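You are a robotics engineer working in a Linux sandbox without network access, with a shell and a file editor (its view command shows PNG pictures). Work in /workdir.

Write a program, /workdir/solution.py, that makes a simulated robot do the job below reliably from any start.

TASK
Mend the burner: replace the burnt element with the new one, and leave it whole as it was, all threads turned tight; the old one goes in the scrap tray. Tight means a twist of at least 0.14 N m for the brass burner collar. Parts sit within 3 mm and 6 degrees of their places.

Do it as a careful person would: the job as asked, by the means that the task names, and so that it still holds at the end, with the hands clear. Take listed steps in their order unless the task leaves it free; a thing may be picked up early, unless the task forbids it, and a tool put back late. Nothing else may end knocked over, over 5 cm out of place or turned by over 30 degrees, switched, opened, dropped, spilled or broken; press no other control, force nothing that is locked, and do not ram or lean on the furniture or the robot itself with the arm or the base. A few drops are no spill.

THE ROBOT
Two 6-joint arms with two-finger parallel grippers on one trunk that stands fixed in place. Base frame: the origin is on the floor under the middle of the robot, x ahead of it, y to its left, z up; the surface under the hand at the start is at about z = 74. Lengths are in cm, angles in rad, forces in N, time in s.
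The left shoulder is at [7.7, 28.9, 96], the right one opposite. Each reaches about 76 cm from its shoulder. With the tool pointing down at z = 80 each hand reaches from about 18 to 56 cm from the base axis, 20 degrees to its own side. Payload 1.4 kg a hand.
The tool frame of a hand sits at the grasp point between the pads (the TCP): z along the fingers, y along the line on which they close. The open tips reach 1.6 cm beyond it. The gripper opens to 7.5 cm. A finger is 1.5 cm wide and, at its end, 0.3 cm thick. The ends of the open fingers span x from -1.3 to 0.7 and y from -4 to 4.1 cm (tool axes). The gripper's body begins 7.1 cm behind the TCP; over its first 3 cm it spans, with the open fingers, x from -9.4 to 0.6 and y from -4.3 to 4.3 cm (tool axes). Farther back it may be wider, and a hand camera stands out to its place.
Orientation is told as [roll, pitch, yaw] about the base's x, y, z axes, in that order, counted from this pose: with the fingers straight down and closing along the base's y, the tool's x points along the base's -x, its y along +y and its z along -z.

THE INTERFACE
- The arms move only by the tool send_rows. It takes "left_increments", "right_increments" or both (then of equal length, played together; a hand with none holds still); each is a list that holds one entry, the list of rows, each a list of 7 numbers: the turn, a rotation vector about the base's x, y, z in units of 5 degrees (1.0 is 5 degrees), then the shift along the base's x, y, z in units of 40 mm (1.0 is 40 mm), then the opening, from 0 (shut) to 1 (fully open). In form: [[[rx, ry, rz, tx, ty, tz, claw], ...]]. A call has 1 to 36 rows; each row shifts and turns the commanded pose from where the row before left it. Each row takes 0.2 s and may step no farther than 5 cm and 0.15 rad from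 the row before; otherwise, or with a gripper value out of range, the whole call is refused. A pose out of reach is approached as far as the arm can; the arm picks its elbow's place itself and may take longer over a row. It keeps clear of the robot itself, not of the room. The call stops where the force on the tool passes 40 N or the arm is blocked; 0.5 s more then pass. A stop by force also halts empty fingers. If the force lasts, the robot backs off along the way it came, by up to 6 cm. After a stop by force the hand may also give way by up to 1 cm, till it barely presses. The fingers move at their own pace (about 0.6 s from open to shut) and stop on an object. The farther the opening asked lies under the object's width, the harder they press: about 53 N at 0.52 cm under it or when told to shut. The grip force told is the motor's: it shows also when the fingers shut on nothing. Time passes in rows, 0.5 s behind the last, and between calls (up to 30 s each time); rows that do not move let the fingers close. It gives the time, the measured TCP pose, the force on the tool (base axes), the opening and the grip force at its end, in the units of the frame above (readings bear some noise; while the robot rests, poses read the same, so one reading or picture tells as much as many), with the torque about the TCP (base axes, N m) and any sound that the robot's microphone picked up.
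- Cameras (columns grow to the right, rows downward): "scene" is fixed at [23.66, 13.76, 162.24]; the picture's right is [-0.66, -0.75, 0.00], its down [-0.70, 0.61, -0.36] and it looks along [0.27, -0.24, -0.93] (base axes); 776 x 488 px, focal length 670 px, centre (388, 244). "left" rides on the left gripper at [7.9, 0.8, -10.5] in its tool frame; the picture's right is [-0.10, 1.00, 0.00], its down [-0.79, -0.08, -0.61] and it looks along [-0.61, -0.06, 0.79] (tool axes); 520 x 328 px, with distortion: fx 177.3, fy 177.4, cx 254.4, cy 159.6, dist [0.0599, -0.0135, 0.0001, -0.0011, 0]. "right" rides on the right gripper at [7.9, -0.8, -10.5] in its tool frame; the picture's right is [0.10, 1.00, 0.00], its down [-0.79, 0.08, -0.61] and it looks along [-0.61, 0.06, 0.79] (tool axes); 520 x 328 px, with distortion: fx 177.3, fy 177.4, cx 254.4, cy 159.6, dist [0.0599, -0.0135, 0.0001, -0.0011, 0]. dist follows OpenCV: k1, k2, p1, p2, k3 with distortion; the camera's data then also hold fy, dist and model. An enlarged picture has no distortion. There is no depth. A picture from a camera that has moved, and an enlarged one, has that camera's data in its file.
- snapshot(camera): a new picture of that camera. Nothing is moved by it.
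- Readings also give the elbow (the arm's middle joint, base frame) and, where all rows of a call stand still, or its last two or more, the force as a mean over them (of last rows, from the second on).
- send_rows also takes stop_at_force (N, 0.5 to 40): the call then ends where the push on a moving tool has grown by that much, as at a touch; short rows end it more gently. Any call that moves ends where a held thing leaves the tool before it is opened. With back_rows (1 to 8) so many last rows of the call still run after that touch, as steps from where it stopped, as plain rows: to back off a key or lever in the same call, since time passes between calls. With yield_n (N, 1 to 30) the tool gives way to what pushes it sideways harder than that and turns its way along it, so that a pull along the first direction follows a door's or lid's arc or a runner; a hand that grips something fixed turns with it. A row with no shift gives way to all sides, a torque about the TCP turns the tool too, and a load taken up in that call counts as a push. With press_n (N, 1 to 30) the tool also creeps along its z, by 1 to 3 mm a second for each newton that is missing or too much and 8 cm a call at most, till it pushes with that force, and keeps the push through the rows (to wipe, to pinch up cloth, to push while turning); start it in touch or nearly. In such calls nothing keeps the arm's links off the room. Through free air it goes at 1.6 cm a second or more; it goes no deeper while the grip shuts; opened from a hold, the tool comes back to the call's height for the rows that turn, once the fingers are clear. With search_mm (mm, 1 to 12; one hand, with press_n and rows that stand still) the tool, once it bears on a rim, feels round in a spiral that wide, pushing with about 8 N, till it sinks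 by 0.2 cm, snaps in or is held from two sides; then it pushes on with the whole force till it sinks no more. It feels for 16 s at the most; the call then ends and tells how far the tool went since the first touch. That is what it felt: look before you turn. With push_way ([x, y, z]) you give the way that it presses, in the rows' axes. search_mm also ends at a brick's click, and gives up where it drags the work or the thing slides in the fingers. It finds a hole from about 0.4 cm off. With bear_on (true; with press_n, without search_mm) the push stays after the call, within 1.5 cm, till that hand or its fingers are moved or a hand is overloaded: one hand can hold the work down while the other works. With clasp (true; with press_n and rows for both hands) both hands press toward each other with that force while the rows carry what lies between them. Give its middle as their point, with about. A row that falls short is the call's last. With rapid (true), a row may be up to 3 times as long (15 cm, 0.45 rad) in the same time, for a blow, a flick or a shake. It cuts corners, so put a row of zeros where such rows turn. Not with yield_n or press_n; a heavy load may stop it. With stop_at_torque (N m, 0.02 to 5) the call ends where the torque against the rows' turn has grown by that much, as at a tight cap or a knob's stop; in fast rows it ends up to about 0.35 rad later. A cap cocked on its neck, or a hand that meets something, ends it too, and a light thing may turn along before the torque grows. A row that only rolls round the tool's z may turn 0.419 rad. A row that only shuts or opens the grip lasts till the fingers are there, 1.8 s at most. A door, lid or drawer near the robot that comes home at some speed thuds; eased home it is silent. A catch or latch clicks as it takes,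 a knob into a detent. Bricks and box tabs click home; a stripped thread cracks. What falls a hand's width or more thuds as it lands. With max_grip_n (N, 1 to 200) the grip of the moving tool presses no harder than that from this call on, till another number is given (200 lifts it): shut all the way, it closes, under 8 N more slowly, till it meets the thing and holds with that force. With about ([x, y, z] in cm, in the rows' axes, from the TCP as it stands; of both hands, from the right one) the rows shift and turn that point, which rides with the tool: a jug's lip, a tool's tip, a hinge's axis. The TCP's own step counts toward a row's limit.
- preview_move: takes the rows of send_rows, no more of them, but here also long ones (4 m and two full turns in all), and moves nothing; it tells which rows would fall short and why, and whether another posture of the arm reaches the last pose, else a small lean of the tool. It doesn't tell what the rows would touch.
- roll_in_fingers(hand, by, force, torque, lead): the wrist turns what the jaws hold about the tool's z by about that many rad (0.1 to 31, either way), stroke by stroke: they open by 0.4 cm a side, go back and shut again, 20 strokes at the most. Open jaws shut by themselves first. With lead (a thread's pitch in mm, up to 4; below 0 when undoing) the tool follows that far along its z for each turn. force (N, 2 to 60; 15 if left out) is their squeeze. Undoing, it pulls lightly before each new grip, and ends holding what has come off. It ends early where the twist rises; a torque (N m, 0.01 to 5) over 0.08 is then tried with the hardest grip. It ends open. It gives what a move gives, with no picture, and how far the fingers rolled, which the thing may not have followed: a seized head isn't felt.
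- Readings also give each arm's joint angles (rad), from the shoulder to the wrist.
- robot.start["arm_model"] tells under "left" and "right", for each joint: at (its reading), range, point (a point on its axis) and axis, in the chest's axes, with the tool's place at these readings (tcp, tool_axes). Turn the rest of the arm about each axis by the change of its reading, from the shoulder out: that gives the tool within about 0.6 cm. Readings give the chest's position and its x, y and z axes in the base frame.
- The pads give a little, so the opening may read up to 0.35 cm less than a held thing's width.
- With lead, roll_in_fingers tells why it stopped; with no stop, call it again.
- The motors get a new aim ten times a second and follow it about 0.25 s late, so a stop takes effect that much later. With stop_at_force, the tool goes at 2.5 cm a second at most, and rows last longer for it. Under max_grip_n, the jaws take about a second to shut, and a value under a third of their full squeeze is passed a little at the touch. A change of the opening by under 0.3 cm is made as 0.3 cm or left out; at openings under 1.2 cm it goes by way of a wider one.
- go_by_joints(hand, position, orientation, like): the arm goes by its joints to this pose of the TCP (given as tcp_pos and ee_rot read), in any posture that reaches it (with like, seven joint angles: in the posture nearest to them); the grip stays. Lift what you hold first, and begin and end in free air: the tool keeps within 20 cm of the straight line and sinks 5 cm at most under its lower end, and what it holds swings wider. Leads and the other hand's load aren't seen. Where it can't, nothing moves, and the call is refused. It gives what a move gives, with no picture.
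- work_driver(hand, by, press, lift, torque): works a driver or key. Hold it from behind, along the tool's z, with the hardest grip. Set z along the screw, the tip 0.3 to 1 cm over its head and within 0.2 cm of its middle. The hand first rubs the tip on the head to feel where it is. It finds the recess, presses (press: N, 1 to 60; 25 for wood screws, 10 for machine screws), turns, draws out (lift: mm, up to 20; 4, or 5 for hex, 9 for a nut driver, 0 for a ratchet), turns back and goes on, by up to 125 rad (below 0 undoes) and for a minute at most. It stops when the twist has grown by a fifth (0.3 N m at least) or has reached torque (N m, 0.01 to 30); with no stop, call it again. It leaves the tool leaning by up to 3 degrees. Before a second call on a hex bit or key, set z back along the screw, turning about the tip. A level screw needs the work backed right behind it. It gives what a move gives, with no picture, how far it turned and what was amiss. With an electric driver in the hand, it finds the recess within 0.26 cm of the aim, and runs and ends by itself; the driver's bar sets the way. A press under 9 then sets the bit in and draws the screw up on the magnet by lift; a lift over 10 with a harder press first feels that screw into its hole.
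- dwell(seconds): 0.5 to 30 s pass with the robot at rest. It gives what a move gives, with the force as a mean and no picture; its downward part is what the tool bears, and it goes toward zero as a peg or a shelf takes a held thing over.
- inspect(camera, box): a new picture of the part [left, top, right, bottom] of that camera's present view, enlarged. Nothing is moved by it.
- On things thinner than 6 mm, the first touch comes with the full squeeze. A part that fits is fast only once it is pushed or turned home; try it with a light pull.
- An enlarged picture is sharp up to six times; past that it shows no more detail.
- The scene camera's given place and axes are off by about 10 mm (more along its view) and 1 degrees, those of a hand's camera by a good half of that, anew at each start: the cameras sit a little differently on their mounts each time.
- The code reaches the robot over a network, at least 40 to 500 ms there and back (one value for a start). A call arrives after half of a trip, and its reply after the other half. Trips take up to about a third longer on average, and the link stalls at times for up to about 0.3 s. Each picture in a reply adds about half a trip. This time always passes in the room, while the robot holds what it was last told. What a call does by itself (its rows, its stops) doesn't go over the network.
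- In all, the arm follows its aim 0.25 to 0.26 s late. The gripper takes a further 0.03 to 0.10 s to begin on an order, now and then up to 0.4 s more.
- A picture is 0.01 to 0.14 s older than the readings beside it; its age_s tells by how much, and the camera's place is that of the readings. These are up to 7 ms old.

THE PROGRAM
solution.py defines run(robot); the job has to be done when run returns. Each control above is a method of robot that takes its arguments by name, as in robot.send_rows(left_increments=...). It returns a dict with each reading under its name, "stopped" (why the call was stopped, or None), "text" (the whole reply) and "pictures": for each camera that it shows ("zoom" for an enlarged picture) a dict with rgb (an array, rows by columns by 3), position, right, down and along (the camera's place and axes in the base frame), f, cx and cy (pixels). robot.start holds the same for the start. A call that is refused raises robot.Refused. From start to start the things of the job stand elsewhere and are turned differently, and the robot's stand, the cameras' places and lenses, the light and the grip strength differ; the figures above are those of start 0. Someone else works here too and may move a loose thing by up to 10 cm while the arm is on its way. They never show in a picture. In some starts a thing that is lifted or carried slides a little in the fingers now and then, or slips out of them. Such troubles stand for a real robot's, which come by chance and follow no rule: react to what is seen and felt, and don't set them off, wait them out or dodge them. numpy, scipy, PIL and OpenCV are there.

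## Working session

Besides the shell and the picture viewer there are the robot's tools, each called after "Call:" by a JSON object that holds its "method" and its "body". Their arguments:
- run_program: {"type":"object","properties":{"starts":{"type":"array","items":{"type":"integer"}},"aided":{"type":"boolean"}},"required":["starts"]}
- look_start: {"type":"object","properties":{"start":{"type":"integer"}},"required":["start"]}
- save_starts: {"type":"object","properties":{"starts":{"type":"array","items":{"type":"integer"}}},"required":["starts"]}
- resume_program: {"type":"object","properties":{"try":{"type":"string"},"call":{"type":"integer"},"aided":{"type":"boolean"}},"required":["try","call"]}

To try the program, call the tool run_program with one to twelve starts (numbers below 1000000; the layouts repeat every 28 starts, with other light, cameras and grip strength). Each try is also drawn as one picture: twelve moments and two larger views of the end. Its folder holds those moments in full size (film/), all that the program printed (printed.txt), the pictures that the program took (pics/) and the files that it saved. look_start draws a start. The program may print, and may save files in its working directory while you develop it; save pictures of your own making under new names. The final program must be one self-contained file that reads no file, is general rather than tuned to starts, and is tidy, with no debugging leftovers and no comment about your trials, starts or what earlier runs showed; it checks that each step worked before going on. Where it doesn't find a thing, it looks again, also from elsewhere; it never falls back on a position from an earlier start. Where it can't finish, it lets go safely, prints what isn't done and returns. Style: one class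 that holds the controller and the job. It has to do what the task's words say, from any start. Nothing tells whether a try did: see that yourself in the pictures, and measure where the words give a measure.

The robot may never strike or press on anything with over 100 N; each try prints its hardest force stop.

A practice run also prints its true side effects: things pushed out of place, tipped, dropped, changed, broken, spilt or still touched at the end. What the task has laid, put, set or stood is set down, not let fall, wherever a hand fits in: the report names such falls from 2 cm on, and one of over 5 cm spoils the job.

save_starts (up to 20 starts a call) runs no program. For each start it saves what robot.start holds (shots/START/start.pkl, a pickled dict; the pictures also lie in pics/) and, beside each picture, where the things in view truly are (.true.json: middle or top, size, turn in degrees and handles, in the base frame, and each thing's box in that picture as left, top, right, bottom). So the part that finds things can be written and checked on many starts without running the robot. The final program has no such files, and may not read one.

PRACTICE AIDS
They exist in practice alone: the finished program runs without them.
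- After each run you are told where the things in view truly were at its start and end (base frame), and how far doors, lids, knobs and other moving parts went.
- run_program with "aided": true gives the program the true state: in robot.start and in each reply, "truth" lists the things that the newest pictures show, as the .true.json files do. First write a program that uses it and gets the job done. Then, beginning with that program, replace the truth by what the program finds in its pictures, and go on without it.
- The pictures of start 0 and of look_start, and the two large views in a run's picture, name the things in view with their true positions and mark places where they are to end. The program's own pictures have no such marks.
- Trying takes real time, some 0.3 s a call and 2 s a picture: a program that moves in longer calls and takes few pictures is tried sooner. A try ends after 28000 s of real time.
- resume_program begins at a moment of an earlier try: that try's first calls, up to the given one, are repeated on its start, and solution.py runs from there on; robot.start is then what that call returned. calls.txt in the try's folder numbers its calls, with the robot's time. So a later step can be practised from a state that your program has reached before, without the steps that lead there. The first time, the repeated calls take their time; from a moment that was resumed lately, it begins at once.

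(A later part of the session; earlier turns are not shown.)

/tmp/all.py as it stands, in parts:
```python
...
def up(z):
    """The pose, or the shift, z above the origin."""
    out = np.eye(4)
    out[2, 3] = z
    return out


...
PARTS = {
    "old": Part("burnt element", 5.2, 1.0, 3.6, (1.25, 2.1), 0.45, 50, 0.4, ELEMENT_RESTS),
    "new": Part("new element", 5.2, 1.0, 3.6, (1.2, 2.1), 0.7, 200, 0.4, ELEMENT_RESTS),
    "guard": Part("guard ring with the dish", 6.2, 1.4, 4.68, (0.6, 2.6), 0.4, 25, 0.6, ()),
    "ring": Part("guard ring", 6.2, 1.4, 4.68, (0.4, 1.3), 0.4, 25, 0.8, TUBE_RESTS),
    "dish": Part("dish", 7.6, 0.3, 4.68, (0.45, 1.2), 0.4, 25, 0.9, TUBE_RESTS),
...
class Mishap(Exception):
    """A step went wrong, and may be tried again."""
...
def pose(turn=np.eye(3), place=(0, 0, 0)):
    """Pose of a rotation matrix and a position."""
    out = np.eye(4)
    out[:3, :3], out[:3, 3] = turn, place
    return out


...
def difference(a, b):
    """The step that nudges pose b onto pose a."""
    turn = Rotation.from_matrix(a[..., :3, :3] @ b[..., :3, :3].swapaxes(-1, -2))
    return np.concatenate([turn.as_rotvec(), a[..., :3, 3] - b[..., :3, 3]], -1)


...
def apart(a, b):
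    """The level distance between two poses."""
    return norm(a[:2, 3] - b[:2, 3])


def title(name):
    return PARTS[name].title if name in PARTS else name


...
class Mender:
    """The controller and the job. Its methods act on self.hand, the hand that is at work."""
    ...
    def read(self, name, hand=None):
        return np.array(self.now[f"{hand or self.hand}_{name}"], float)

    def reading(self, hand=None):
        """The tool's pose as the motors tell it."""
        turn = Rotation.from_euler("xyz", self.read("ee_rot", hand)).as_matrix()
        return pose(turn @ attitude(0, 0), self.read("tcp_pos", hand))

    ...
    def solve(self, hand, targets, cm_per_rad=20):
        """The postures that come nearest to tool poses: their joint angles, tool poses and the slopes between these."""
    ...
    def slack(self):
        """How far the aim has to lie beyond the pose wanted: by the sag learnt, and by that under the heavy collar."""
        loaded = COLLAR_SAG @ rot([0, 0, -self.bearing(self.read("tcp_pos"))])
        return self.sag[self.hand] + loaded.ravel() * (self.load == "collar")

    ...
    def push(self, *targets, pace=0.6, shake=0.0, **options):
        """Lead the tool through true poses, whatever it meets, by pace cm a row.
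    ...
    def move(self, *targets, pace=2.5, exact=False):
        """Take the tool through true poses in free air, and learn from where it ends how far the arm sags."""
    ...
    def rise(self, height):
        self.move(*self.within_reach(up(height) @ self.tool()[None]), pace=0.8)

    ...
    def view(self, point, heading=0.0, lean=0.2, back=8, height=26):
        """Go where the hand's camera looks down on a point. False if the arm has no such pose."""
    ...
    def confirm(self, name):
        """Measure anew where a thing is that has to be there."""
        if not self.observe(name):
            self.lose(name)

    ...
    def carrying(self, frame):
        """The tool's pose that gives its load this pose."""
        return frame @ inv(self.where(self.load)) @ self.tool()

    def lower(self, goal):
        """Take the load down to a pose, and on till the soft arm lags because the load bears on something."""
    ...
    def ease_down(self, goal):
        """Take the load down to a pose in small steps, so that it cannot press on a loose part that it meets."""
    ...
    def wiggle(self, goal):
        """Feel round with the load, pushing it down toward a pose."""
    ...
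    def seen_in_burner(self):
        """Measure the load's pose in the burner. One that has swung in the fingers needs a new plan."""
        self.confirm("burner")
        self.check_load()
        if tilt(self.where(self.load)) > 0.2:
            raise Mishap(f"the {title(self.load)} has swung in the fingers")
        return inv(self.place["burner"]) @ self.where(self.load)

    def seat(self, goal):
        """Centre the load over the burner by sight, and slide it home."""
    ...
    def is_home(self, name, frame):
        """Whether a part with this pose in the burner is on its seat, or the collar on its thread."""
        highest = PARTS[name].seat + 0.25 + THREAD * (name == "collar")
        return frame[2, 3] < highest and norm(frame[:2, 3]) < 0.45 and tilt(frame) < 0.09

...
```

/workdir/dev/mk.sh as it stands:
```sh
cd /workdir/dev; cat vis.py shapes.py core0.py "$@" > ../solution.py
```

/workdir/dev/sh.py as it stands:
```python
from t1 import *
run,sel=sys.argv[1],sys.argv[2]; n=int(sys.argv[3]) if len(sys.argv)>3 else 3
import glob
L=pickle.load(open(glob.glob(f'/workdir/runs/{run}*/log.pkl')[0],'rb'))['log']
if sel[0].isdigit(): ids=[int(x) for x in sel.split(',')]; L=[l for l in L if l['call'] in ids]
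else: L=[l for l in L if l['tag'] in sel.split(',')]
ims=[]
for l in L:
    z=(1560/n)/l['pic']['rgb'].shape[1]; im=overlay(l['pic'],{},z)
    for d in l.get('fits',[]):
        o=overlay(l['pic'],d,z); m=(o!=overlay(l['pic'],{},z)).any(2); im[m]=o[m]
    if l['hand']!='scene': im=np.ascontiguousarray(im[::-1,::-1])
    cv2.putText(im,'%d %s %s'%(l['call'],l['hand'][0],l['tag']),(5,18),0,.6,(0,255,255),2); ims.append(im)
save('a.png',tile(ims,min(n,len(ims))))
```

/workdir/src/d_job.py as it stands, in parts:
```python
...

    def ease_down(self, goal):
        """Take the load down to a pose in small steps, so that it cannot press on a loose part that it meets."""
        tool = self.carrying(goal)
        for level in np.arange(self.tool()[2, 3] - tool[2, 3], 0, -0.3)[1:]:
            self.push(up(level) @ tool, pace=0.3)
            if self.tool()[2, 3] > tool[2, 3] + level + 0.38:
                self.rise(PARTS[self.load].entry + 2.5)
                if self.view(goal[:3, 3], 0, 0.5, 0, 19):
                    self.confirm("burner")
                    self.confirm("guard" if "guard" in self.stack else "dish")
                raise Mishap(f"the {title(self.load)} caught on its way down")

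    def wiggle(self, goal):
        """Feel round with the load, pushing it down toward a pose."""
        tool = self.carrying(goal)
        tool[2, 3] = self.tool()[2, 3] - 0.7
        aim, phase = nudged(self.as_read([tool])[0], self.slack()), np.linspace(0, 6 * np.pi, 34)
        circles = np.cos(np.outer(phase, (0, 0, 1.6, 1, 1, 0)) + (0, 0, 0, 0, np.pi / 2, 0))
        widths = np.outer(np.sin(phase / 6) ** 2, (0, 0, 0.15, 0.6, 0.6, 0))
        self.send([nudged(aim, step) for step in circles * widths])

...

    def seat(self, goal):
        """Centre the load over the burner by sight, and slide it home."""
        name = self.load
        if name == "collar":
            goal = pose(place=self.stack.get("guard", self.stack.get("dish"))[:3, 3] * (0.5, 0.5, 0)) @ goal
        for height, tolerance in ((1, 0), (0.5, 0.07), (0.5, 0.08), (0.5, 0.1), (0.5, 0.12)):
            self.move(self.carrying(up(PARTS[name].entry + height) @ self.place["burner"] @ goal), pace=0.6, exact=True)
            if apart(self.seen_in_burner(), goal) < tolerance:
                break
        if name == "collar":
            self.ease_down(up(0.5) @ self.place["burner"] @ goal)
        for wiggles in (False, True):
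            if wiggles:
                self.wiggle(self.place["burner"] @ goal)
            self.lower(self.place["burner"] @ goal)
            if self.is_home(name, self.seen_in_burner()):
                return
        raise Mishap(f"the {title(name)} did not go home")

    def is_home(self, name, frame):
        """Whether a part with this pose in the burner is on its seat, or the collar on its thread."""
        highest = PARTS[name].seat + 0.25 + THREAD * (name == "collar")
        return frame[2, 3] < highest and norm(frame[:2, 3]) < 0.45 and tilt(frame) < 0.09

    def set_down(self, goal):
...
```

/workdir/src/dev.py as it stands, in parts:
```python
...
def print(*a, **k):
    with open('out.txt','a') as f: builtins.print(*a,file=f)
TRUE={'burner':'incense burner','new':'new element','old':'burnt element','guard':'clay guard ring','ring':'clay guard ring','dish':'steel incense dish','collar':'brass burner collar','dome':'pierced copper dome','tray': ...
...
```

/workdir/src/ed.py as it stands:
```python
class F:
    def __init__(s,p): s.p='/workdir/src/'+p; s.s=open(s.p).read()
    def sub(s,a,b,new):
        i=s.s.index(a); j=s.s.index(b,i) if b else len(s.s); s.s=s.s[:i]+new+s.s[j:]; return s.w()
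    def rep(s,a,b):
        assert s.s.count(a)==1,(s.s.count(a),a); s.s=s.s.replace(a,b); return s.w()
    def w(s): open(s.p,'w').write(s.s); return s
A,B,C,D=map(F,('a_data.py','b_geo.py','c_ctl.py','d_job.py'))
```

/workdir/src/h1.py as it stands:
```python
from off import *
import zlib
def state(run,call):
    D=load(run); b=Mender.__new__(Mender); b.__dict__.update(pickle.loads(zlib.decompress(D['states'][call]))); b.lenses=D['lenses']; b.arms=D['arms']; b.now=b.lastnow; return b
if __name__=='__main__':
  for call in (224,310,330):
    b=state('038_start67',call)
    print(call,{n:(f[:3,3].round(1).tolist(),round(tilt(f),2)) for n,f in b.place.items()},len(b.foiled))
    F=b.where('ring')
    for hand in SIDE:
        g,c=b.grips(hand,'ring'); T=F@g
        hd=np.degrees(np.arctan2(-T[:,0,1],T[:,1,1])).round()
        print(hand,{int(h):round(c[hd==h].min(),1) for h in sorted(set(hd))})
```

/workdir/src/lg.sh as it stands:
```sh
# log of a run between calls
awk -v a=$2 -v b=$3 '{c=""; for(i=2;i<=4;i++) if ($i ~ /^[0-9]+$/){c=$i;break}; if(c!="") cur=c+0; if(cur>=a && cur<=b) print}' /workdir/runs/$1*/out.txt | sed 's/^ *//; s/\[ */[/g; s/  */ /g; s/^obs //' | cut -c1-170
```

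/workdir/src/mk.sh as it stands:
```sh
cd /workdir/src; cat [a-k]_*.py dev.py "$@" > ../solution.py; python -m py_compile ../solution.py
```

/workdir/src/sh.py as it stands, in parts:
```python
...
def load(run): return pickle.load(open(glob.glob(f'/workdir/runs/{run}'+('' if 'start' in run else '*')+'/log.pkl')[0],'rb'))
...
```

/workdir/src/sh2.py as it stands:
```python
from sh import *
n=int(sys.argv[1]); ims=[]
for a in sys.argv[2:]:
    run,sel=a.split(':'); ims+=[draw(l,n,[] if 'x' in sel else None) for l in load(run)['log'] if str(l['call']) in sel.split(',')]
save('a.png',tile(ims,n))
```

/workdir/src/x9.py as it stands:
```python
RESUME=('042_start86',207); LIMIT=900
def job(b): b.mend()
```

```bash
cd /workdir/src && sh lg.sh 044_start106 272 300 | cut -c1-140 | head -50; echo; sh lg.sh 044_start109 236 280 | grep -v '^mv' | cut -c1-140 | head -30; echo; sh lg.sh 044_start111 385 410 | grep -v '^mv' | cut -c1-140 | head -20
```

```text
mv 272 ~ [45.4 -13.7 87.1] miss [0.02 -0.02 -0.11] 0.003 sag [0.03 -0.21 -0.19] [-1.7, -0.3, -2.2]
273 burner 0.93 [45.62 -13.56 74.01] t0.1 y2 true [47.3, -13.1, 77.1] t0 y-88 err [-1.68 -0.46 0.01]
274 collar H 0.87 [45.64 -13.53 84.27] t0.3 y2 true [47.2, -13.1, 86.8] t0 y175 err [-1.54 -0.44 0.02]
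mv 275 ~ [45.3 -13.8 86.3] miss [0.1 0.09 0.21] 0.001 sag [0.05 -0.23 -0.29] [-1.2, 0.5, -2.3]
276 burner 0.94 [45.62 -13.57 74.01] t0.1 y2 true [47.3, -13.1, 77.1] t0 y-88 err [-1.68 -0.47 0.01]
277 collar H 0.84 [45.57 -13.64 83.44] t0.2 y2 true [47.2, -13.2, 86.0] t0 y175 err [-1.62 -0.44 -0.01]
mv 278 ~ [45.6 -13.7 86.6] miss [-0.17 -0.02 -0.16] 0.005 sag [0.14 -0.15 -0.1 ] [1.6, 0.4, -1.9]
279 burner 0.91 [45.63 -13.55 74.01] t0.1 y2 true [47.3, -13.1, 77.1] t0 y-88 err [-1.66 -0.45 0.01]
280 collar H 0.86 [45.86 -13.58 83.81] t0.1 y2 true [47.4, -13.2, 86.4] t0 y175 err [-1.55 -0.39 -0.04]
mv 281 ~ [45.4 -13.7 86.4] miss [0. 0.04 0.07] 0.003 sag [-0.01 -0.17 -0.25] [1.4, 0.6, -2.5]
282 burner 0.94 [45.64 -13.56 74.01] t0.1 y2 true [47.3, -13.1, 77.1] t0 y-88 err [-1.66 -0.46 0.01]
283 collar H 0.85 [45.66 -13.59 83.56] t0.4 y2 true [47.3, -13.1, 86.1] t0 y175 err [-1.62 -0.48 0.01]
mv 284 [45.3 -13.7 85.9] miss [0.13 0.01 0.12] 0.003 sag [-0.01 -0.14 -0.18] [1.9, 0.8, -0.7]
mv 285 [45.3 -13.7 85.6] miss [0.1 0.07 0.12] 0.001 sag [-0.01 -0.14 -0.18] [-0.1, 0.4, -2.6]
mv 286 [45.5 -13.6 85.6] miss [-0.06 -0.04 -0.13] 0.007 sag [-0.01 -0.14 -0.18] [0.2, -0.3, -1.7]
mv 287 [45.3 -13.7 85.1] miss [0.15 0.01 0.11] 0.005 sag [-0.01 -0.14 -0.18] [-2.0, -0.5, -1.8]
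mv 288 [45.4 -13.7 85. ] miss [0.04 0.05 -0.18] 0.003 sag [-0.01 -0.14 -0.18] [-1.5, -0.9, -1.6]
mv 289 [45.4 -13.6 85. ] miss [0.06 -0.08 -0.44] 0.005 sag [-0.01 -0.14 -0.18] [0.5, 1.0, 0.5]
mv 290 [45.4 -13.6 90.8] miss [-0.07 0.04 -0.07] 0.005 sag [-0.01 -0.14 -0.18] [1.2, -0.1, -3.6]
mv 291 [45.4 -13.7 92.7] miss [0.29 0.13 0.29] 0.016 sag [-0.03 -0.12 -0.2 ] [1.4, 0.6, -2.3]
292 burner 0.79 [45.64 -13.58 74.01] t0.1 y2 true [47.3, -13.1, 77.1] t0 y-88 err [-1.66 -0.48 0.01]
Trying again: the guard ring and the dish have come apart.
>back_off 293 522.5 r [45.38 -13.66 92.65] F [1.4, 0.6, -2.3] M [-0.04, -0.01, -0.04] op 5.86 30.6
mv 294 [45.2 -13.7 97.7] miss [0.17 0.04 0.69] 0.022 sag [0.05 -0.09 -0.13] [-0.1, 0.9, -3.2]
>find dish 294 526.0 r [45.21 -13.7 97.65] F [-0.1, 0.9, -3.2] M [0.01, -0.06, 0.03] op 5.86 30.2
mv 295 [44.7 -13.9 93.1] miss [0.05 -0.02 -0.05] 0.010 sag [0.1 -0.08 0.08] [-1.8, -0.7, -2.2]
296 burner 0.82 [45.64 -13.55 74.01] t0.1 y2 true [47.3, -13.1, 77.1] t0 y-88 err [-1.66 -0.45 0.01]
mv 298 [38.4 -16.5 90.3] miss [-0.07 -0.13 -0.29] 0.007 sag [0.11 -0.08 0.07] [2.1, 0.5, -1.9]

237 guard 0.79 [48.4 -22.44 74.02] t0.5 y30 true [48.2, -23.0, 74.9] t0 y-60 err [0.21 0.57 -0.03]
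240 guard H 0.67 [48.27 -22.58 75.71] t2.0 y30 true [48.0, -23.1, 76.7] t0 y-60 err [0.29 0.53 -0.14]
>put burner 240 388.8 r [47.81 -22.8 78.16] F [0.1, 0.1, -1.9] M [0.01, -0.05, -0.01] op 4.64 22.1
!! 241 stopped in row 6 (right hand): the held thing left the tool; the commanded pose is now the measured one ['heard: thud', 'stopped in r
Trying again: the guard ring with the dish slipped out of the fingers.
>back_off 241 391.3 r [47.79 -22.72 87.53] F [-3.9, 0.0, -1.1] M [0.02, -0.06, -0.05] op 2.64 0.0
>find guard 244 395.9 r [47.82 -22.83 93.68] F [-1.2, 0.0, -0.8] M [0.0, -0.04, -0.03] op 2.1 0.1
>take guard burner 247 398.3 r [40.41 -23.89 100.13] F [2.4, -0.3, 0.6] M [0.0, 0.02, 0.07] op 2.1 0.0
250 guard 0.84 [47.42 -22.18 74.01] t0.5 y-0 true [47.3, -22.6, 74.9] t0 y-55 err [0.12 0.43 -0.04]
252 guard 0.77 [47.47 -22.15 74.02] t0.5 y-0 true [47.3, -22.6, 74.9] t0 y-55 err [0.17 0.46 -0.03]
255 guard H 0.78 [47.24 -22.2 75.91] t0.9 y-0 true [47.1, -22.6, 74.9] t0 y-56 err [0.15 0.41 1.86]
>put burner 255 412.4 r [46.9 -22.15 78.27] F [-0.7, 0.5, -0.9] M [0.02, -0.05, -0.03] op 4.62 20.4
Trying again: the guard ring and the dish have come apart.
>back_off 258 417.6 r [45.17 -9.89 86.22] F [0.5, 0.6, 0.6] M [-0.03, 0.02, 0.03] op 4.62 20.7
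>find ring 259 419.7 r [45.18 -9.85 88.94] F [1.3, 0.0, -1.3] M [-0.02, -0.02, 0.01] op 4.62 20.8
261 burner 0.93 [45.49 -9.58 74. ] t0.1 y38 true [45.5, -10.2, 77.1] t0 y-52 err [-0. 0.62 0. ]
>put table 265 424.7 r [38.46 -13.33 90.01] F [0.5, -0.2, 0.0] M [0.0, -0.01, -0.02] op 4.62 20.7
268 dish H 0.70 [37.55 -28.48 77.12] t25.7 y0 true [37.7, -28.8, 77.8] t25 y-69 err [0.17 0.3 -0. ]
>set_down 268 430.3 r [37.61 -28.48 78.17] F [-1.4, -0.7, 0.0] M [0.02, -0.02, -0.02] op 4.62 20.4
>release table 270 435.4 r [37.87 -28.44 75.79] F [1.5, 0.6, 2.1] M [-0.09, -0.05, 0.03] op 4.62 21.1
274 dish 0.43 FAIL [37.81 -28.44 74.74] t25.4 y-0 true [38.0, -28.6, 74.7] t0 y-72 err [0.14 0.14 0.72]
Trying again: the dish is not where it was.
>back_off 274 439.4 r [38.11 -28.32 79.56] F [-0.1, 0.2, -0.7] M [-0.01, -0.06, -0.01] op 6.72 0.1
>find dish 275 442.0 r [38.09 -28.27 85.62] F [-0.7, -0.2, -1.7] M [-0.04, -0.04, 0.04] op 6.72 0.1

>take dome burner 385 714.5 r [38.44 -9.39 87.05] F [-0.5, 0.1, -0.3] M [0.0, -0.02, -0.03] op 7.48 0.1
388 dome 0.92 [31.16 0.75 74.08] t0.4 y45 true [31.3, 1.0, 76.9] t0 y-51 err [-0.12 -0.26 0.08]
390 dome 0.92 [31.11 0.83 74.11] t0.4 y45 true [31.3, 1.0, 76.9] t0 y-51 err [-0.18 -0.18 0.11]
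!! 392 stopped in row 5 (right hand): the held thing left the tool; the commanded pose is now the measured one ['stopped in row 5 (right han
Trying again: the dome slipped out of the fingers.
>back_off 392 729.7 r [30.93 0.62 81.97] F [0.2, 0.5, 0.1] M [-0.02, 0.01, -0.03] op 0.0 0.1
>find dome 395 734.9 r [30.96 0.62 87.93] F [1.0, -0.1, -0.8] M [0.0, -0.01, -0.02] op 1.7 0.1
>take dome burner 398 737.5 r [28.55 -2.06 99.95] F [1.1, 1.7, 0.2] M [0.03, 0.0, 0.0] op 1.7 0.0
401 dome 0.90 [30.97 0.6 74.06] t0.5 y0 true [31.1, 0.8, 76.9] t0 y-56 err [-0.1 -0.2 0.06]
403 dome 0.94 [31.04 0.55 74.15] t0.4 y-0 true [31.1, 0.8, 76.9] t0 y-56 err [-0.06 -0.27 0.15]
405 dome 0.94 [31.01 0.6 74.13] t0.6 y-0 true [31.1, 0.8, 76.9] t0 y-56 err [-0.11 -0.22 0.13]
408 dome H 0.95 [31.05 0.55 76.02] t0.5 y-0 true [31.2, 0.7, 78.7] t0 y-56 err [-0.16 -0.17 0.22]
>put burner 408 755.9 r [30.77 0.32 81.71] F [0.6, -0.4, -2.0] M [0.02, 0.0, 0.02] op 1.3 31.1
```

```bash
cd /workdir/src && sh lg.sh 044_start106 250 262 | grep -v '^mv' | cut -c1-130; echo ...; sh lg.sh 044_start106 298 410 | grep -v '^mv' | grep -v ' burner 0' | cut -c1-130 | head -56;  python sh2.py 3 044_start106:283,292,293,296,297,299
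```

```text
251 burner 0.86 [45.56 -13.53 74.01] t0.1 y2 true [47.3, -13.1, 77.1] t0 y-88 err [-1.74 -0.43 0.01]
252 guard H 0.98 [45.67 -13.5 80.28] t0.4 y2 true [47.4, -13.1, 81.1] t0 y-86 err [-1.72 -0.4 0.03]
>release burner 252 462.7 r [45.4 -13.63 82.59] F [-2.7, -2.1, 0.6] M [-0.02, -0.06, -0.01] op 4.64 22.2
256 burner 0.79 [45.58 -13.53 74.01] t0.1 y2 true [47.3, -13.1, 77.1] t0 y-88 err [-1.71 -0.43 0.01]
257 guard S 0.88 [45.7 -13.52 80.29] t0.3 y2 true [47.4, -13.1, 81.1] t0 y-86 err [-1.7 -0.42 0.04]
>take collar burner 257 468.9 r [45.81 -13.48 87.63] F [1.0, 1.5, 1.0] M [-0.02, 0.03, -0.03] op 6.64 0.0
260 collar 0.80 [32.67 -13.31 74.01] t0.4 y30 true [34.4, -13.1, 76.5] t0 y-157 err [-1.72 -0.22 0.06]
262 collar 0.81 [32.68 -13.25 74.06] t0.3 y30 true [34.4, -13.1, 76.5] t0 y-157 err [-1.71 -0.16 0.11]
...
306 dish 0.24 FAIL [47.32 -17.68 76.35] t92.5 y2 true [49.2, -21.0, 78.0] t97 y73 err [-1.86 2.57 -1.69]
>put table 313 542.4 r [31.59 -19.22 90.25] F [1.5, -0.3, -1.5] M [0.01, -0.01, 0.06] op 5.86 29.8
316 collar H 0.89 [32.89 -13.07 76.58] t0.4 y30 true [34.6, -12.9, 79.1] t0 y-157 err [-1.72 -0.18 0.03]
>set_down 316 551.9 r [32.68 -13.32 79.39] F [0.0, 0.7, -0.6] M [0.0, -0.01, 0.01] op 5.86 29.8
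>release table 318 557.8 r [32.81 -13.19 76.83] F [-2.3, -1.3, 2.6] M [-0.06, 0.13, 0.0] op 5.86 30.2
322 collar 0.81 [32.99 -12.97 74.07] t0.3 y30 true [34.8, -12.9, 76.5] t0 y-157 err [-1.8 -0.08 0.12]
>take dish burner 322 563.0 r [33.09 -13.12 83.33] F [-0.2, -0.2, -0.3] M [-0.02, 0.0, 0.02] op 7.46 0.0
325 dish 0.60 [44.98 -23.28 74.77] t3.1 y0 true [47.5, -22.6, 74.7] t0 y43 err [-2.48 -0.67 0.82]
327 dish 0.51 [44.77 -23.22 74.77] t3.3 y0 true [47.5, -22.6, 74.7] t0 y43 err [-2.68 -0.61 0.82]
329 dish 0.59 [45.64 -23.23 73.98] t2.7 y0 true [47.5, -22.6, 74.7] t0 y43 err [-1.83 -0.62 0.03]
331 dish 0.60 [45.76 -23.17 73.96] t2.1 y0 true [47.5, -22.6, 74.7] t0 y43 err [-1.72 -0.56 0.01]
334 dish H 0.89 [45.64 -23.12 76.02] t0.6 y1 true [47.4, -22.6, 76.7] t0 y43 err [-1.75 -0.52 0.07]
>put burner 334 586.1 r [45.11 -23.22 78.21] F [0.6, -1.3, -1.1] M [0.02, 0.02, -0.01] op 4.58 20.7
337 dish H 0.86 [45.5 -13.48 84.24] t0.5 y2 true [47.1, -12.9, 84.9] t0 y45 err [-1.59 -0.58 0.09]
>seat 338 591.4 r [44.97 -13.52 86.46] F [-0.5, 0.8, 0.0] M [-0.02, -0.01, 0.01] op 4.58 21.0
341 dish H 0.86 [45.68 -13.73 82.96] t0.3 y1 true [47.3, -13.3, 83.6] t0 y44 err [-1.62 -0.43 0.11]
344 dish H 0.90 [45.55 -13.57 82.48] t0.3 y1 true [47.2, -13.1, 83.2] t0 y44 err [-1.65 -0.47 0.03]
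347 dish H 0.89 [45.75 -13.59 82.38] t0.1 y2 true [47.4, -13.2, 83.1] t0 y44 err [-1.65 -0.39 0.03]
350 dish H 0.91 [45.57 -13.59 82.27] t0.4 y2 true [47.2, -13.2, 83.0] t0 y44 err [-1.63 -0.39 0.02]
353 dish H 0.94 [45.87 -13.48 81.67] t0.1 y1 true [47.5, -13.0, 82.4] t0 y44 err [-1.63 -0.48 0.02]
>release burner 353 610.7 r [45.28 -13.61 83.88] F [2.9, 1.9, 2.8] M [-0.07, 0.16, -0.01] op 4.58 21.5
358 dish S 0.91 [45.83 -13.49 81.7 ] t0.3 y1 true [47.5, -13.0, 82.4] t0 y44 err [-1.66 -0.49 0.05]
>take collar burner 358 616.1 r [45.43 -13.55 87.54] F [-0.5, -0.3, -0.4] M [-0.03, -0.04, 0.01] op 6.69 0.0
361 collar 0.79 [32.97 -12.98 74.03] t0.4 y30 true [34.8, -12.9, 76.5] t0 y-157 err [-1.81 -0.09 0.08]
363 collar 0.80 [33.04 -12.98 74.06] t0.3 y30 true [34.8, -12.9, 76.5] t0 y-157 err [-1.75 -0.09 0.11]
366 collar H 0.90 [32.93 -12.93 76.28] t0.6 y30 true [34.6, -12.8, 78.7] t0 y-157 err [-1.65 -0.15 0.13]
>put burner 366 632.6 r [32.73 -13.21 79.04] F [0.1, -0.3, -3.2] M [0.04, -0.03, 0.04] op 5.86 30.5
369 collar H 0.89 [45.44 -13.48 85.58] t0.1 y2 true [47.1, -13.1, 88.1] t0 y174 err [-1.66 -0.38 0.03]
>seat 370 638.6 r [45.14 -13.63 88.33] F [0.7, -0.1, -1.5] M [0.01, -0.01, 0.03] op 5.86 30.2
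373 collar H 0.86 [45.62 -13.36 84.23] t0.3 y2 true [47.2, -13.0, 86.8] t0 y175 err [-1.57 -0.37 -0.02]
376 collar H 0.86 [45.63 -13.61 83.75] t0.3 y2 true [47.2, -13.1, 86.3] t0 y174 err [-1.56 -0.5 0. ]
379 collar H 0.87 [45.87 -13.61 83.58] t0.1 y2 true [47.4, -13.2, 86.1] t0 y174 err [-1.54 -0.41 0.03]
382 collar H 0.87 [45.77 -13.53 83.64] t0.3 y2 true [47.4, -13.1, 86.2] t0 y174 err [-1.61 -0.43 -0.01]
395 collar H 0.89 [45.69 -13.54 79.92] t0.1 y2 true [47.3, -13.1, 82.5] t0 y174 err [-1.6 -0.44 -0.03]
>release burner 395 669.9 r [45.36 -13.67 82.68] F [-0.2, -0.5, -0.4] M [0.11, 0.04, -0.03] op 5.86 30.5
400 collar S 0.85 [45.69 -13.54 79.91] t0.1 y2 true [47.3, -13.1, 82.5] t0 y174 err [-1.61 -0.44 -0.04]
>tighten 400 676.0 r [45.52 -13.61 89.19] F [2.9, 1.4, -0.1] M [-0.02, -0.02, -0.02] op 7.46 0.0
```

View /workdir/view/a.png

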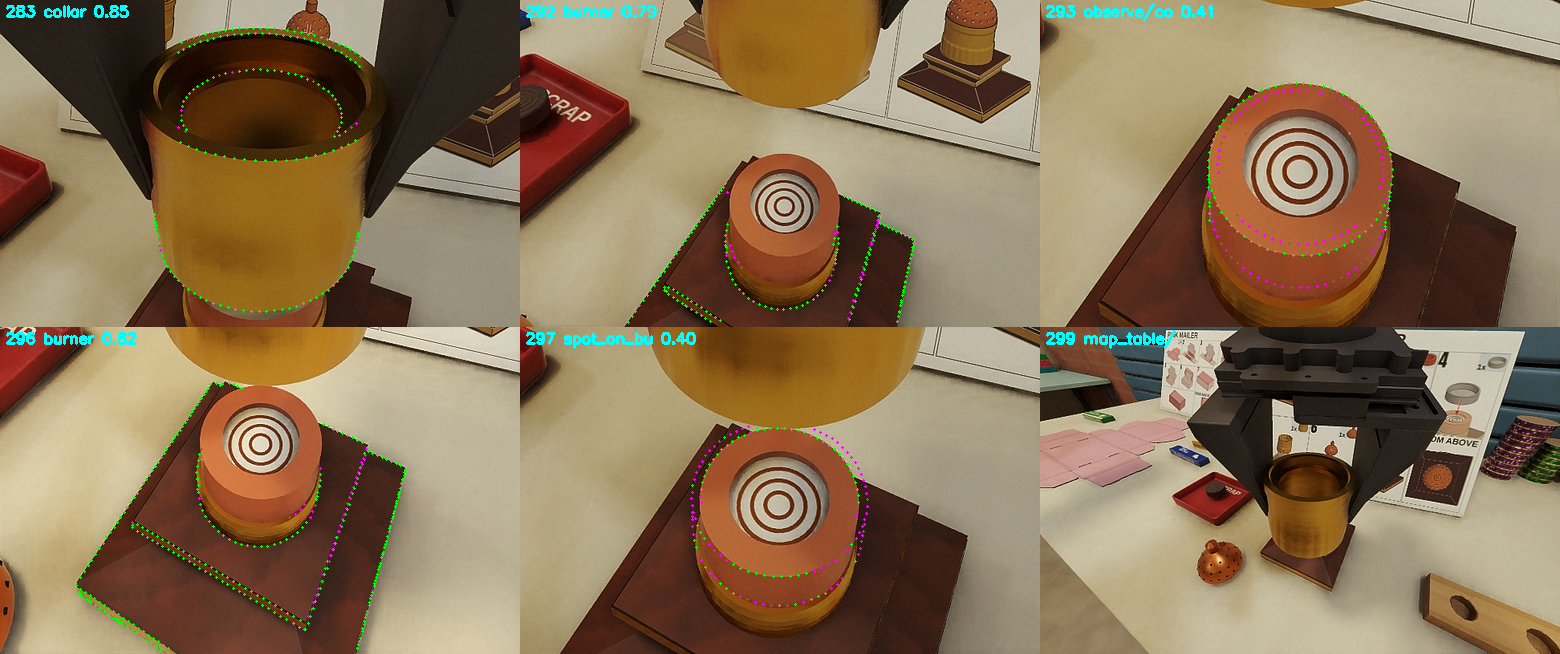

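```bash
cd /workdir/src && cat > h6.py <<'E'
from h1 import *
D=load('044_start106')
for l in D['log']:
    if 255<=l['call']<=300:
        t=l['truth']; print(l['call'],*[(n,t[TRUE[n]]['centre'],t[TRUE[n]]['tilt']) for n in('dish','ring','collar','burner') if TRUE[n] in t])
E
python h6.py | cut -c1-170; grep -n "heard" ../runs/044_start106/out.txt | cut -c1-150; sed -n 1,68p dev.py | cut -c1-220
```

```text
256 ('dish', [47.4, -13.1, 82.4], 0) ('ring', [47.4, -13.1, 81.1], 0) ('collar', [34.4, -13.1, 76.5], 0) ('burner', [47.3, -13.1, 77.1], 0)
257 ('dish', [47.4, -13.1, 82.4], 0) ('ring', [47.4, -13.1, 81.1], 0) ('collar', [34.4, -13.1, 76.5], 0) ('burner', [47.3, -13.1, 77.1], 0)
260 ('collar', [34.4, -13.1, 76.5], 0) ('burner', [47.3, -13.1, 77.1], 0)
262 ('collar', [34.4, -13.1, 76.5], 0) ('burner', [47.3, -13.1, 77.1], 0)
264 ('collar', [34.4, -13.1, 76.5], 0) ('burner', [47.3, -13.1, 77.1], 0)
267 ('collar', [34.4, -13.1, 78.7], 0) ('burner', [47.3, -13.1, 77.1], 0)
270 ('dish', [47.4, -13.1, 82.4], 0) ('ring', [47.4, -13.1, 81.1], 0) ('collar', [47.1, -13.0, 88.1], 0) ('burner', [47.3, -13.1, 77.1], 0)
271 ('dish', [47.4, -13.1, 82.4], 0) ('ring', [47.4, -13.1, 81.1], 0) ('collar', [47.1, -13.0, 88.1], 0) ('burner', [47.3, -13.1, 77.1], 0)
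273 ('dish', [47.4, -13.1, 82.4], 0) ('ring', [47.4, -13.1, 81.1], 0) ('collar', [47.2, -13.1, 86.8], 0) ('burner', [47.3, -13.1, 77.1], 0)
274 ('dish', [47.4, -13.1, 82.4], 0) ('ring', [47.4, -13.1, 81.1], 0) ('collar', [47.2, -13.1, 86.8], 0) ('burner', [47.3, -13.1, 77.1], 0)
276 ('dish', [47.4, -13.1, 82.4], 0) ('ring', [47.4, -13.1, 81.1], 0) ('collar', [47.2, -13.2, 86.0], 0) ('burner', [47.3, -13.1, 77.1], 0)
277 ('dish', [47.4, -13.1, 82.4], 0) ('ring', [47.4, -13.1, 81.1], 0) ('collar', [47.2, -13.2, 86.0], 0) ('burner', [47.3, -13.1, 77.1], 0)
279 ('dish', [47.4, -13.1, 82.4], 0) ('ring', [47.4, -13.1, 81.1], 0) ('collar', [47.4, -13.2, 86.4], 0) ('burner', [47.3, -13.1, 77.1], 0)
280 ('dish', [47.4, -13.1, 82.4], 0) ('ring', [47.4, -13.1, 81.1], 0) ('collar', [47.4, -13.2, 86.4], 0) ('burner', [47.3, -13.1, 77.1], 0)
282 ('dish', [47.4, -13.1, 82.4], 0) ('ring', [47.4, -13.1, 81.1], 0) ('collar', [47.3, -13.1, 86.1], 0) ('burner', [47.3, -13.1, 77.1], 0)
283 ('dish', [47.4, -13.1, 82.4], 0) ('ring', [47.4, -13.1, 81.1], 0) ('collar', [47.3, -13.1, 86.1], 0) ('burner', [47.3, -13.1, 77.1], 0)
292 ('ring', [47.4, -13.1, 81.1], 0) ('collar', [47.3, -13.0, 92.4], 14) ('burner', [47.3, -13.1, 77.1], 0)
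293 ('ring', [47.4, -13.1, 81.1], 0) ('collar', [47.3, -13.0, 92.4], 14) ('burner', [47.3, -13.1, 77.1], 0)
296 ('ring', [47.4, -13.1, 81.1], 0) ('collar', [46.5, -13.4, 92.8], 4) ('burner', [47.3, -13.1, 77.1], 0)
297 ('ring', [47.4, -13.1, 81.1], 0) ('collar', [46.5, -13.4, 92.8], 4) ('burner', [47.3, -13.1, 77.1], 0)
299 ('collar', [40.3, -16.0, 90.0], 2) ('burner', [47.3, -13.1, 77.1], 0)
300 ('collar', [40.3, -16.0, 90.0], 2) ('burner', [47.3, -13.1, 77.1], 0)

# ================= development only
import zlib, pickle, builtins, traceback, time as _time
def print(*a, **k):
    with open('out.txt','a') as f: builtins.print(*a,file=f)
TRUE={'burner':'incense burner','new':'new element','old':'burnt element','guard':'clay guard ring','ring':'clay guard ring','dish':'steel incense dish','collar':'brass burner collar','dome':'pierced copper dome','tray':
HALF={'burner':3.1,'new':1.2,'old':1.2,'guard':.85,'ring':.85,'dish':.75,'collar':2.55,'dome':2.9,'tray':1.1,'block':.85}
np.set_printoptions(suppress=True,linewidth=200)
_fit=fit
def fit(pic,guess,model,spread):
    out=_fit(pic,guess,model,spread)
    b=Dev.me
    if b is not None and b.log:
        pts,px,nr,st=model(out.frame)
        if len(pts)>3:
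            seen,clear=edge_offsets(pic,px,nr,st,3)
            b.log[-1].setdefault('fits',[]).append(dict(pixels=px.astype(np.float32),ok=(clear>.2)&(abs(seen)<1.2),share=out.share,F=out.frame,guess=guess,spread=spread))
        b.share=out.share
    return out
class Dev(Mender):
    me=None; SKIP=('robot','log','states','now','lenses','arms')
    def __init__(s,robot,resume=None):
        Dev.me=s; s.log=[]; s.states={}; s.calls=0; s.tr={}; s.share=0; s.fresh=set()
        if resume:
            D=pickle.load(open(f'/workdir/runs/{resume[0]}/log.pkl','rb')); b=D['states'][resume[1]]; s.__dict__.update(pickle.loads(b if b[0]==0x80 else zlib.decompress(b))); s.lenses=D['lenses']; s.arms=D['arms']
            s.__dict__.setdefault('surveyed',True); s.__dict__.setdefault('thread','tight' if s.__dict__.get('tight') else 'on')
            s.robot=robot; s.now=robot.start if 'clock' in robot.start else s.lastnow; s.calls=resume[1]
        else: super().__init__(robot)
        s.note(robot.start)
    def note(s,r):
        if r.get('truth') and r.get('pictures'): s.fresh=set()
        for o in r.get('truth') or []:
            if 'centre' in o: s.tr[o['name']]=o; s.fresh.add(o['name'])
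    def keep(s):
        s.lastnow={k:v for k,v in s.now.items() if k not in('pictures','truth','arm_model')}
        s.states[s.calls]=zlib.compress(pickle.dumps({k:v for k,v in s.__dict__.items() if k not in s.SKIP}),1)
    def call(s,control,**k):
        s.keep(); s.calls+=1
        if s.calls>LIMIT: raise SystemError('too many calls')
        r=super().call(control,**k); s.note(r); s.lastcall=(control,k)
        if 'clock' in r:
            extra=[l for l in r['text'].split('\n') if not l.startswith(('clock','left_','right_','chest','stops so far','left joints','right joints'))]
            if extra or r['stopped']: print('  !!',s.calls,r['stopped'],extra)
        return r
    def picture(s,*a,**k):
        pic=super().picture(*a,**k)
        import inspect
        st=[f.function for f in inspect.stack(0)[1:8] if f.function!='shoot']
        s.log.append(dict(call=s.calls,hand=s.hand,tag='/'.join(list(dict.fromkeys(st))[:3]),pic={k:v for k,v in pic.items() if k not in('tone','rgb','hidden','soft','maps')},jpg=cv2.imencode('.jpg',pic['rgb'],[1,96,7,0x
            truth={n:s.tr[n] for n in s.fresh},tool=s.tool(),things={n:s.where(n) for n in s.things()},load=s.load,stack=dict(s.stack),opening=float(s.read('opening')),joints=s.read('joint angles'),reading=s.reading()))
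        return pic
    def err(s,name):
        o=s.tr.get(TRUE[name])
        if o is None or TRUE[name] not in s.fresh or name not in s.things(): return ''
        F=s.where(name); return 'true %s t%d y%d err %s'%(o['centre'],o['tilt'],o['yaw'],(apply(F,(0,0,HALF[name]))-o['centre']).round(2))
    def observe(s,name,*a,**k):
        ok=super().observe(name,*a,**k); F=s.where(name); s.log[-1]['name']=name
        print('   obs',s.calls,name,'H' if name==s.load else 'S' if name in s.stack else '','%.2f'%s.share,'' if ok else 'FAIL',F[:3,3].round(2),'t%.1f y%.0f'%(np.degrees(tilt(F)),np.degrees(yaw(F))),s.err(name))
        return ok
    def find_pins(s):
        super().find_pins(); s.log[-1]['name']='pins'; print('   pins',s.calls,s.pins_seen,'y%.0f'%np.degrees(yaw(s.where('new'))),s.err('new'))
    def push(s,*t,**k):
        r=super().push(*t,**k); d=difference(t[-1],s.tool())
        print('   mv',s.calls,'~'*(k.get('shake',0)>0),s.tool()[:3,3].round(1),'miss',d[3:].round(2),'%.3f'%norm(d[:3]),'sag',s.sag[s.hand][3:].round(2),s.now[s.hand+'_ft_force']); return r
    def show(s,tag=''):
        h=s.hand; r=s.now; print(tag,s.calls,r['clock'],h[0],s.tool()[:3,3].round(2),'F',r.get(h+'_mean force',r[h+'_ft_force']),'M',r[h+'_moment'],'op',r[h+'_opening'],r[h+'_grip_force'])
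    def dump(s):
        s.keep(); pickle.dump(dict(log=s.log,states=s.states,tr=s.tr,lenses=s.lenses,arms=s.arms),open('log.pkl','wb'))
```

```bash
cd /workdir/src && cat > h6.py <<'E'
from h1 import *
import re
np.set_printoptions(precision=1,suppress=True,linewidth=200)
for d in sorted(glob.glob('/workdir/runs/044*'))[:12]:
    run=d.split('/')[-1]; D=load(run); txt=open(d+'/out.txt').read().split('\n')
    def st(c):
        b=Mender.__new__(Mender); b.__dict__.update(pickle.loads(zlib.decompress(D['states'][c]))); b.lenses=D['lenses']; b.arms=D['arms']; b.now=b.lastnow; return b
    # first run of >=5 plain mv lines after a held-collar observation
    for i,l in enumerate(txt):
        if 'collar H' in l and all(t.split()[:1]==['mv'] and '~' not in t for t in txt[i+1:i+6]): break
    calls=[]
    for t in txt[i+1:]:
        if t.split()[0]!='mv' or '~' in t: break
        calls.append(int(t.split()[1]))
    M=[np.array(re.search(r'miss \[(.*?)\]',t).group(1).split(),float) for t in txt[i+1:i+1+len(calls)]][:7]
    print(run,st(calls[0]).hand,'lateral miss mm',(10*norm(np.array(M)[:,:2],axis=1)),'z',10*np.array(M)[:,2])
    if run[-3:] in('106','110','114'):
      for c in calls[:7]:
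        a,b=st(c-1),st(c); J=b.solve(b.hand,b.reading()[None])[2][0]; P=np.linalg.pinv(J)
        print('    aimstep',1000*difference(b.aim[b.hand],a.aim[b.hand])@P,'moved',1000*difference(b.reading(),a.reading())@P,'lag',1000*(difference(b.aim[b.hand],b.reading())-b.slack())@P)
E
python h6.py
```

```text
044_start105 right lateral miss mm [1.  0.4 0.1 1.2 0.4 0.4 1.6] z [-0.5  0.6  0.3 -1.5 -0.6 -0.5 -1.5]
044_start106 right lateral miss mm [1.3 1.2 0.7 1.5 0.6 1.  0.8] z [ 1.2  1.2 -1.3  1.1 -1.8 -4.4 -0.7]
    aimstep [  0.4   3.1  -0.   16.4 -20.2   1.1  -0.1] moved [  1.4   1.5  -0.   16.2 -17.7   0.5   1.3] lag [-0.7  0.9 -0.  -0.1 -2.9  0.4 -1.3]
    aimstep [ -1.1   7.5  -0.    5.9 -10.6  -0.9  -1.2] moved [ -1.7   0.1  -0.   12.9 -17.1  -1.1  -1.8] lag [-0.1  8.3  0.  -7.1  3.7  0.6 -0.7]
    aimstep [  1.9   3.6   0.   -1.7 -10.1   1.9   1.9] moved [ 1.7  1.4  0.   0.5 -8.7  2.4  1.3] lag [ 0.1 10.5 -0.  -9.4  2.3  0.2 -0.1]
    aimstep [ -1.6   3.9  -0.   15.  -10.7  -4.   -1.3] moved [  0.1   1.4  -0.   20.3 -18.9  -2.3   0.3] lag [ -1.7  13.    0.  -14.7  10.6  -1.5  -1.6]
    aimstep [-0.   3.7 -0.  -1.8 -2.5  3.8 -0.1] moved [-2.2  5.2 -0.  -8.4  5.1 -1.  -2. ] lag [ 0.5 11.6 -0.  -8.2  3.   3.3  0.3]
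    aimstep [  2.3   3.7   0.   16.3 -18.3   1.6   2.1] moved [ 4.   0.   0.   1.9 -3.6  2.9  1.8] lag [ -1.2  15.2   0.    6.2 -11.6   2.    0.5]
    aimstep [  -0.   -46.5   -0.  -198.4  226.7   -2.    -1.8] moved [  -2.   -25.7   -0.  -190.6  218.3   -0.2    0.1] lag [ 0.3 -8.6  0.   1.8 -2.1  0.2 -1.1]
044_start107 right lateral miss mm [0.5 0.6 0.2 0.4 0.8 1.4 0.1] z [ 0.4  0.3  0.7  1.   0.4  0.6 -1.2]
044_start108 right lateral miss mm [0.8 0.6 0.5 1.5 0.7 0.9 0.6] z [1.3 0.6 0.4 1.1 0.8 1.2 0.9]
044_start109 right lateral miss mm [1.5 0.8 0.7 0.4 0.7 0.2 0.6] z [-0.9  1.  -0.4 -1.   0.4  0.3 -0.2]
044_start110 right lateral miss mm [0.8 0.1 0.2 0.6 0.9 0.9 0.5] z [ 2.1 -0.8  0.  -0.3  0.2 -1.8  0.3]
    aimstep [  1.6   8.7   0.   11.  -13.7  -1.    3.3] moved [  1.7   1.    0.   19.7 -22.8   1.    0.7] lag [-0.1  7.8 -0.  -8.8  8.9 -2.   2.8]
    aimstep [-1.8  3.   0.  -2.3 -3.2 -1.  -0.7] moved [-0.3  2.5  0.  -3.6  0.1  0.1  0.7] lag [-1.7  8.3  0.  -7.6  5.6 -3.1  1.3]
    aimstep [  0.3   3.1   0.   17.1 -17.5  -0.1  -0.7] moved [ -0.4   2.3   0.   12.  -16.2  -0.3  -0.3] lag [-1.   9.2 -0.  -2.5  4.3 -2.9  0.9]
    aimstep [ 0.4  3.1  0.   1.5 -8.9  0.7  0.4] moved [ 1.   7.1 -0.  -1.2 -2.9  0.3 -0.1] lag [-1.6  5.2 -0.   0.1 -1.6 -2.5  1.4]
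    aimstep [ -0.9   3.3   0.   12.6 -11.6  -0.3   0.2] moved [ -1.8   0.2   0.   14.6 -19.8  -0.7  -0.6] lag [-0.7  8.3 -0.  -2.   6.6 -2.1  2.3]
    aimstep [ 1.9  3.3  0.   1.5 -5.6  1.3  0.7] moved [ 0.8  0.8  0.   3.  -4.7  0.1  0.8] lag [ 0.4 10.8 -0.  -3.5  5.8 -0.9  2.2]
    aimstep [ -0.7   3.5   0.   11.9 -14.7  -0.2  -0.7] moved [  0.    5.4   0.   11.5 -11.8  -0.3   0.9] lag [-0.3  9.1 -0.  -3.3  3.  -0.8  0.6]
044_start111 right lateral miss mm [0.9 1.1 0.8 0.9 0.4 0.6 0.2] z [1.6 0.6 0.6 1.3 0.8 1.5 1.2]
044_start112 right lateral miss mm [1.1 0.4 0.2 0.6 0.2 0.3 0.5] z [ 1.4 -0.6 -0.4 -2.5 -1.  -1.6 -1.8]
044_start113 right lateral miss mm [1.5 0.1 1.3 0.6 1.4 1.1 0.6] z [ 2.6 -0.3  3.4  0.2  2.4 -0.1  0.2]
044_start114 right lateral miss mm [1.3 0.2 0.1 0.5 1.  0.3 0.6] z [ 0.8  0.8  0.9 -0.6  0.9 -0.4  0.2]
    aimstep [ -0.7   8.9  -0.   11.9 -13.2  -5.7  -3.2] moved [ -0.1   2.2  -0.   12.6 -11.7  -4.9  -0.1] lag [-0.9  6.7  0.  -1.2 -1.4 -0.7 -3.3]
    aimstep [ -0.    3.7   0.    3.1 -10.7   8.2   0.2] moved [ -1.1   4.4   0.    5.8 -14.3   2.6  -1. ] lag [ 0.1  6.2 -0.  -4.1  2.3  4.9 -2.1]
    aimstep [  1.1   3.9  -0.    7.8 -10.6  -4.3   1. ] moved [  0.9   3.2  -0.    8.2 -12.4  -0.1  -0.1] lag [ 0.3  6.9  0.  -4.5  4.1  0.7 -0.9]
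    aimstep [-0.8  4.   0.   3.5 -9.8  0.1  0.2] moved [-0.5  2.5  0.   2.7 -7.2 -0.2 -0.4] lag [-0.   8.5 -0.  -3.7  1.5  1.  -0.3]
    aimstep [  0.5   4.2   0.   11.9 -11.3   0.3   0.5] moved [ -0.4   3.1   0.   14.3 -15.3  -0.   -0.4] lag [ 0.9  9.7 -0.  -6.3  5.6  1.3  0.5]
    aimstep [ 0.4  4.2 -0.  -3.7 -7.8  0.   0.4] moved [ 0.1  8.   0.  -5.1  0.1 -0.1 -0.9] lag [ 1.1  6.   0.  -4.9 -2.3  1.5  1.8]
    aimstep [ -0.1   4.4  -0.   15.9 -13.2   0.2   0.9] moved [ -0.1   3.3  -0.   10.4 -14.6  -0.1  -0.1] lag [ 1.1  7.1  0.   0.6 -0.8  1.7  2.9]
044_start115 right lateral miss mm [0.4 1.  0.4 1.  0.8 0.2 0.7] z [0.7 1.3 1.5 0.  0.5 1.  1.3]
044_start116 right lateral miss mm [0.9 0.9 0.3 0.7 0.1 1.3 0.5] z [ 0.1  0.1 -0.5  0.2  0.6  2.  -1.1]
```

```bash
cd /workdir/src && cat > e1.py <<'E'
from ed import *
D.sub('''    def ease_down''','''    def wiggle''','''    def ease_down(self, goal):
        """Take the collar down in small steps, most gently while it may meet the dish's rim. False if it catches."""
        tool = self.carrying(goal)
        for level in np.arange(self.tool()[2, 3] - tool[2, 3], 0.5, -0.3)[1:]:
            self.push(up(level) @ tool, pace=0.3)
            height = self.tool()[2, 3] - tool[2, 3]
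            if height > level + (0.38 if height > PARTS["collar"].entry - 0.7 else 0.9):
                return False
        return True

''')
D.sub('''    def seat(self''','''    def is_home''','''    def seat(self, goal):
        """Centre the load over the burner by sight, and slide it home."""
        name, dish = self.load, "guard" if "guard" in self.stack else "dish"
        if name == "collar":
            goal = pose(place=self.stack[dish][:3, 3] * (0.6, 0.6, 0)) @ goal
        for height, tolerance in ((1, 0), (0.5, 0.07), (0.5, 0.08), (0.5, 0.1), (0.5, 0.12)):
            self.move(self.carrying(up(PARTS[name].entry + height) @ self.place["burner"] @ goal), pace=0.6, exact=True)
            if apart(self.seen_in_burner(), goal) < tolerance:
                break
        if name != "collar" or self.ease_down(self.place["burner"] @ goal):
            for wiggles in (False, True):
                if wiggles:
                    self.wiggle(self.place["burner"] @ goal)
                self.lower(self.place["burner"] @ goal)
                if self.is_home(name, self.seen_in_burner()):
                    return
        if name == "collar":
            self.rise(PARTS[name].entry + 2.5)
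            if self.view(self.place["burner"][:3, 3], 0, 0.5, 0, 19):
                self.confirm("burner")
                self.confirm(dish)
        raise Mishap(f"the {title(name)} did not go home")

''')
E
python e1.py; echo "RESUME=('044_start106',283); LIMIT=900
def job(b):
    goal=up(PARTS['collar'].seat+THREAD)@spin(yaw(inv(b.place['burner'])@b.where('collar')))
    goal=pose(place=b.stack['guard'][:3,3]*(.5,.5,0))@goal
    print('ease',b.ease_down(b.place['burner']@goal))
    b.lower(b.place['burner']@goal); print('home',b.is_home('collar',b.seen_in_burner())); b.release('burner'); b.mend()" > x9.py; sed -i "s/('044_start106',283)/('044_start106',289)/" x9.py; sh mk.sh x9.py
```

```text
(no output)
```

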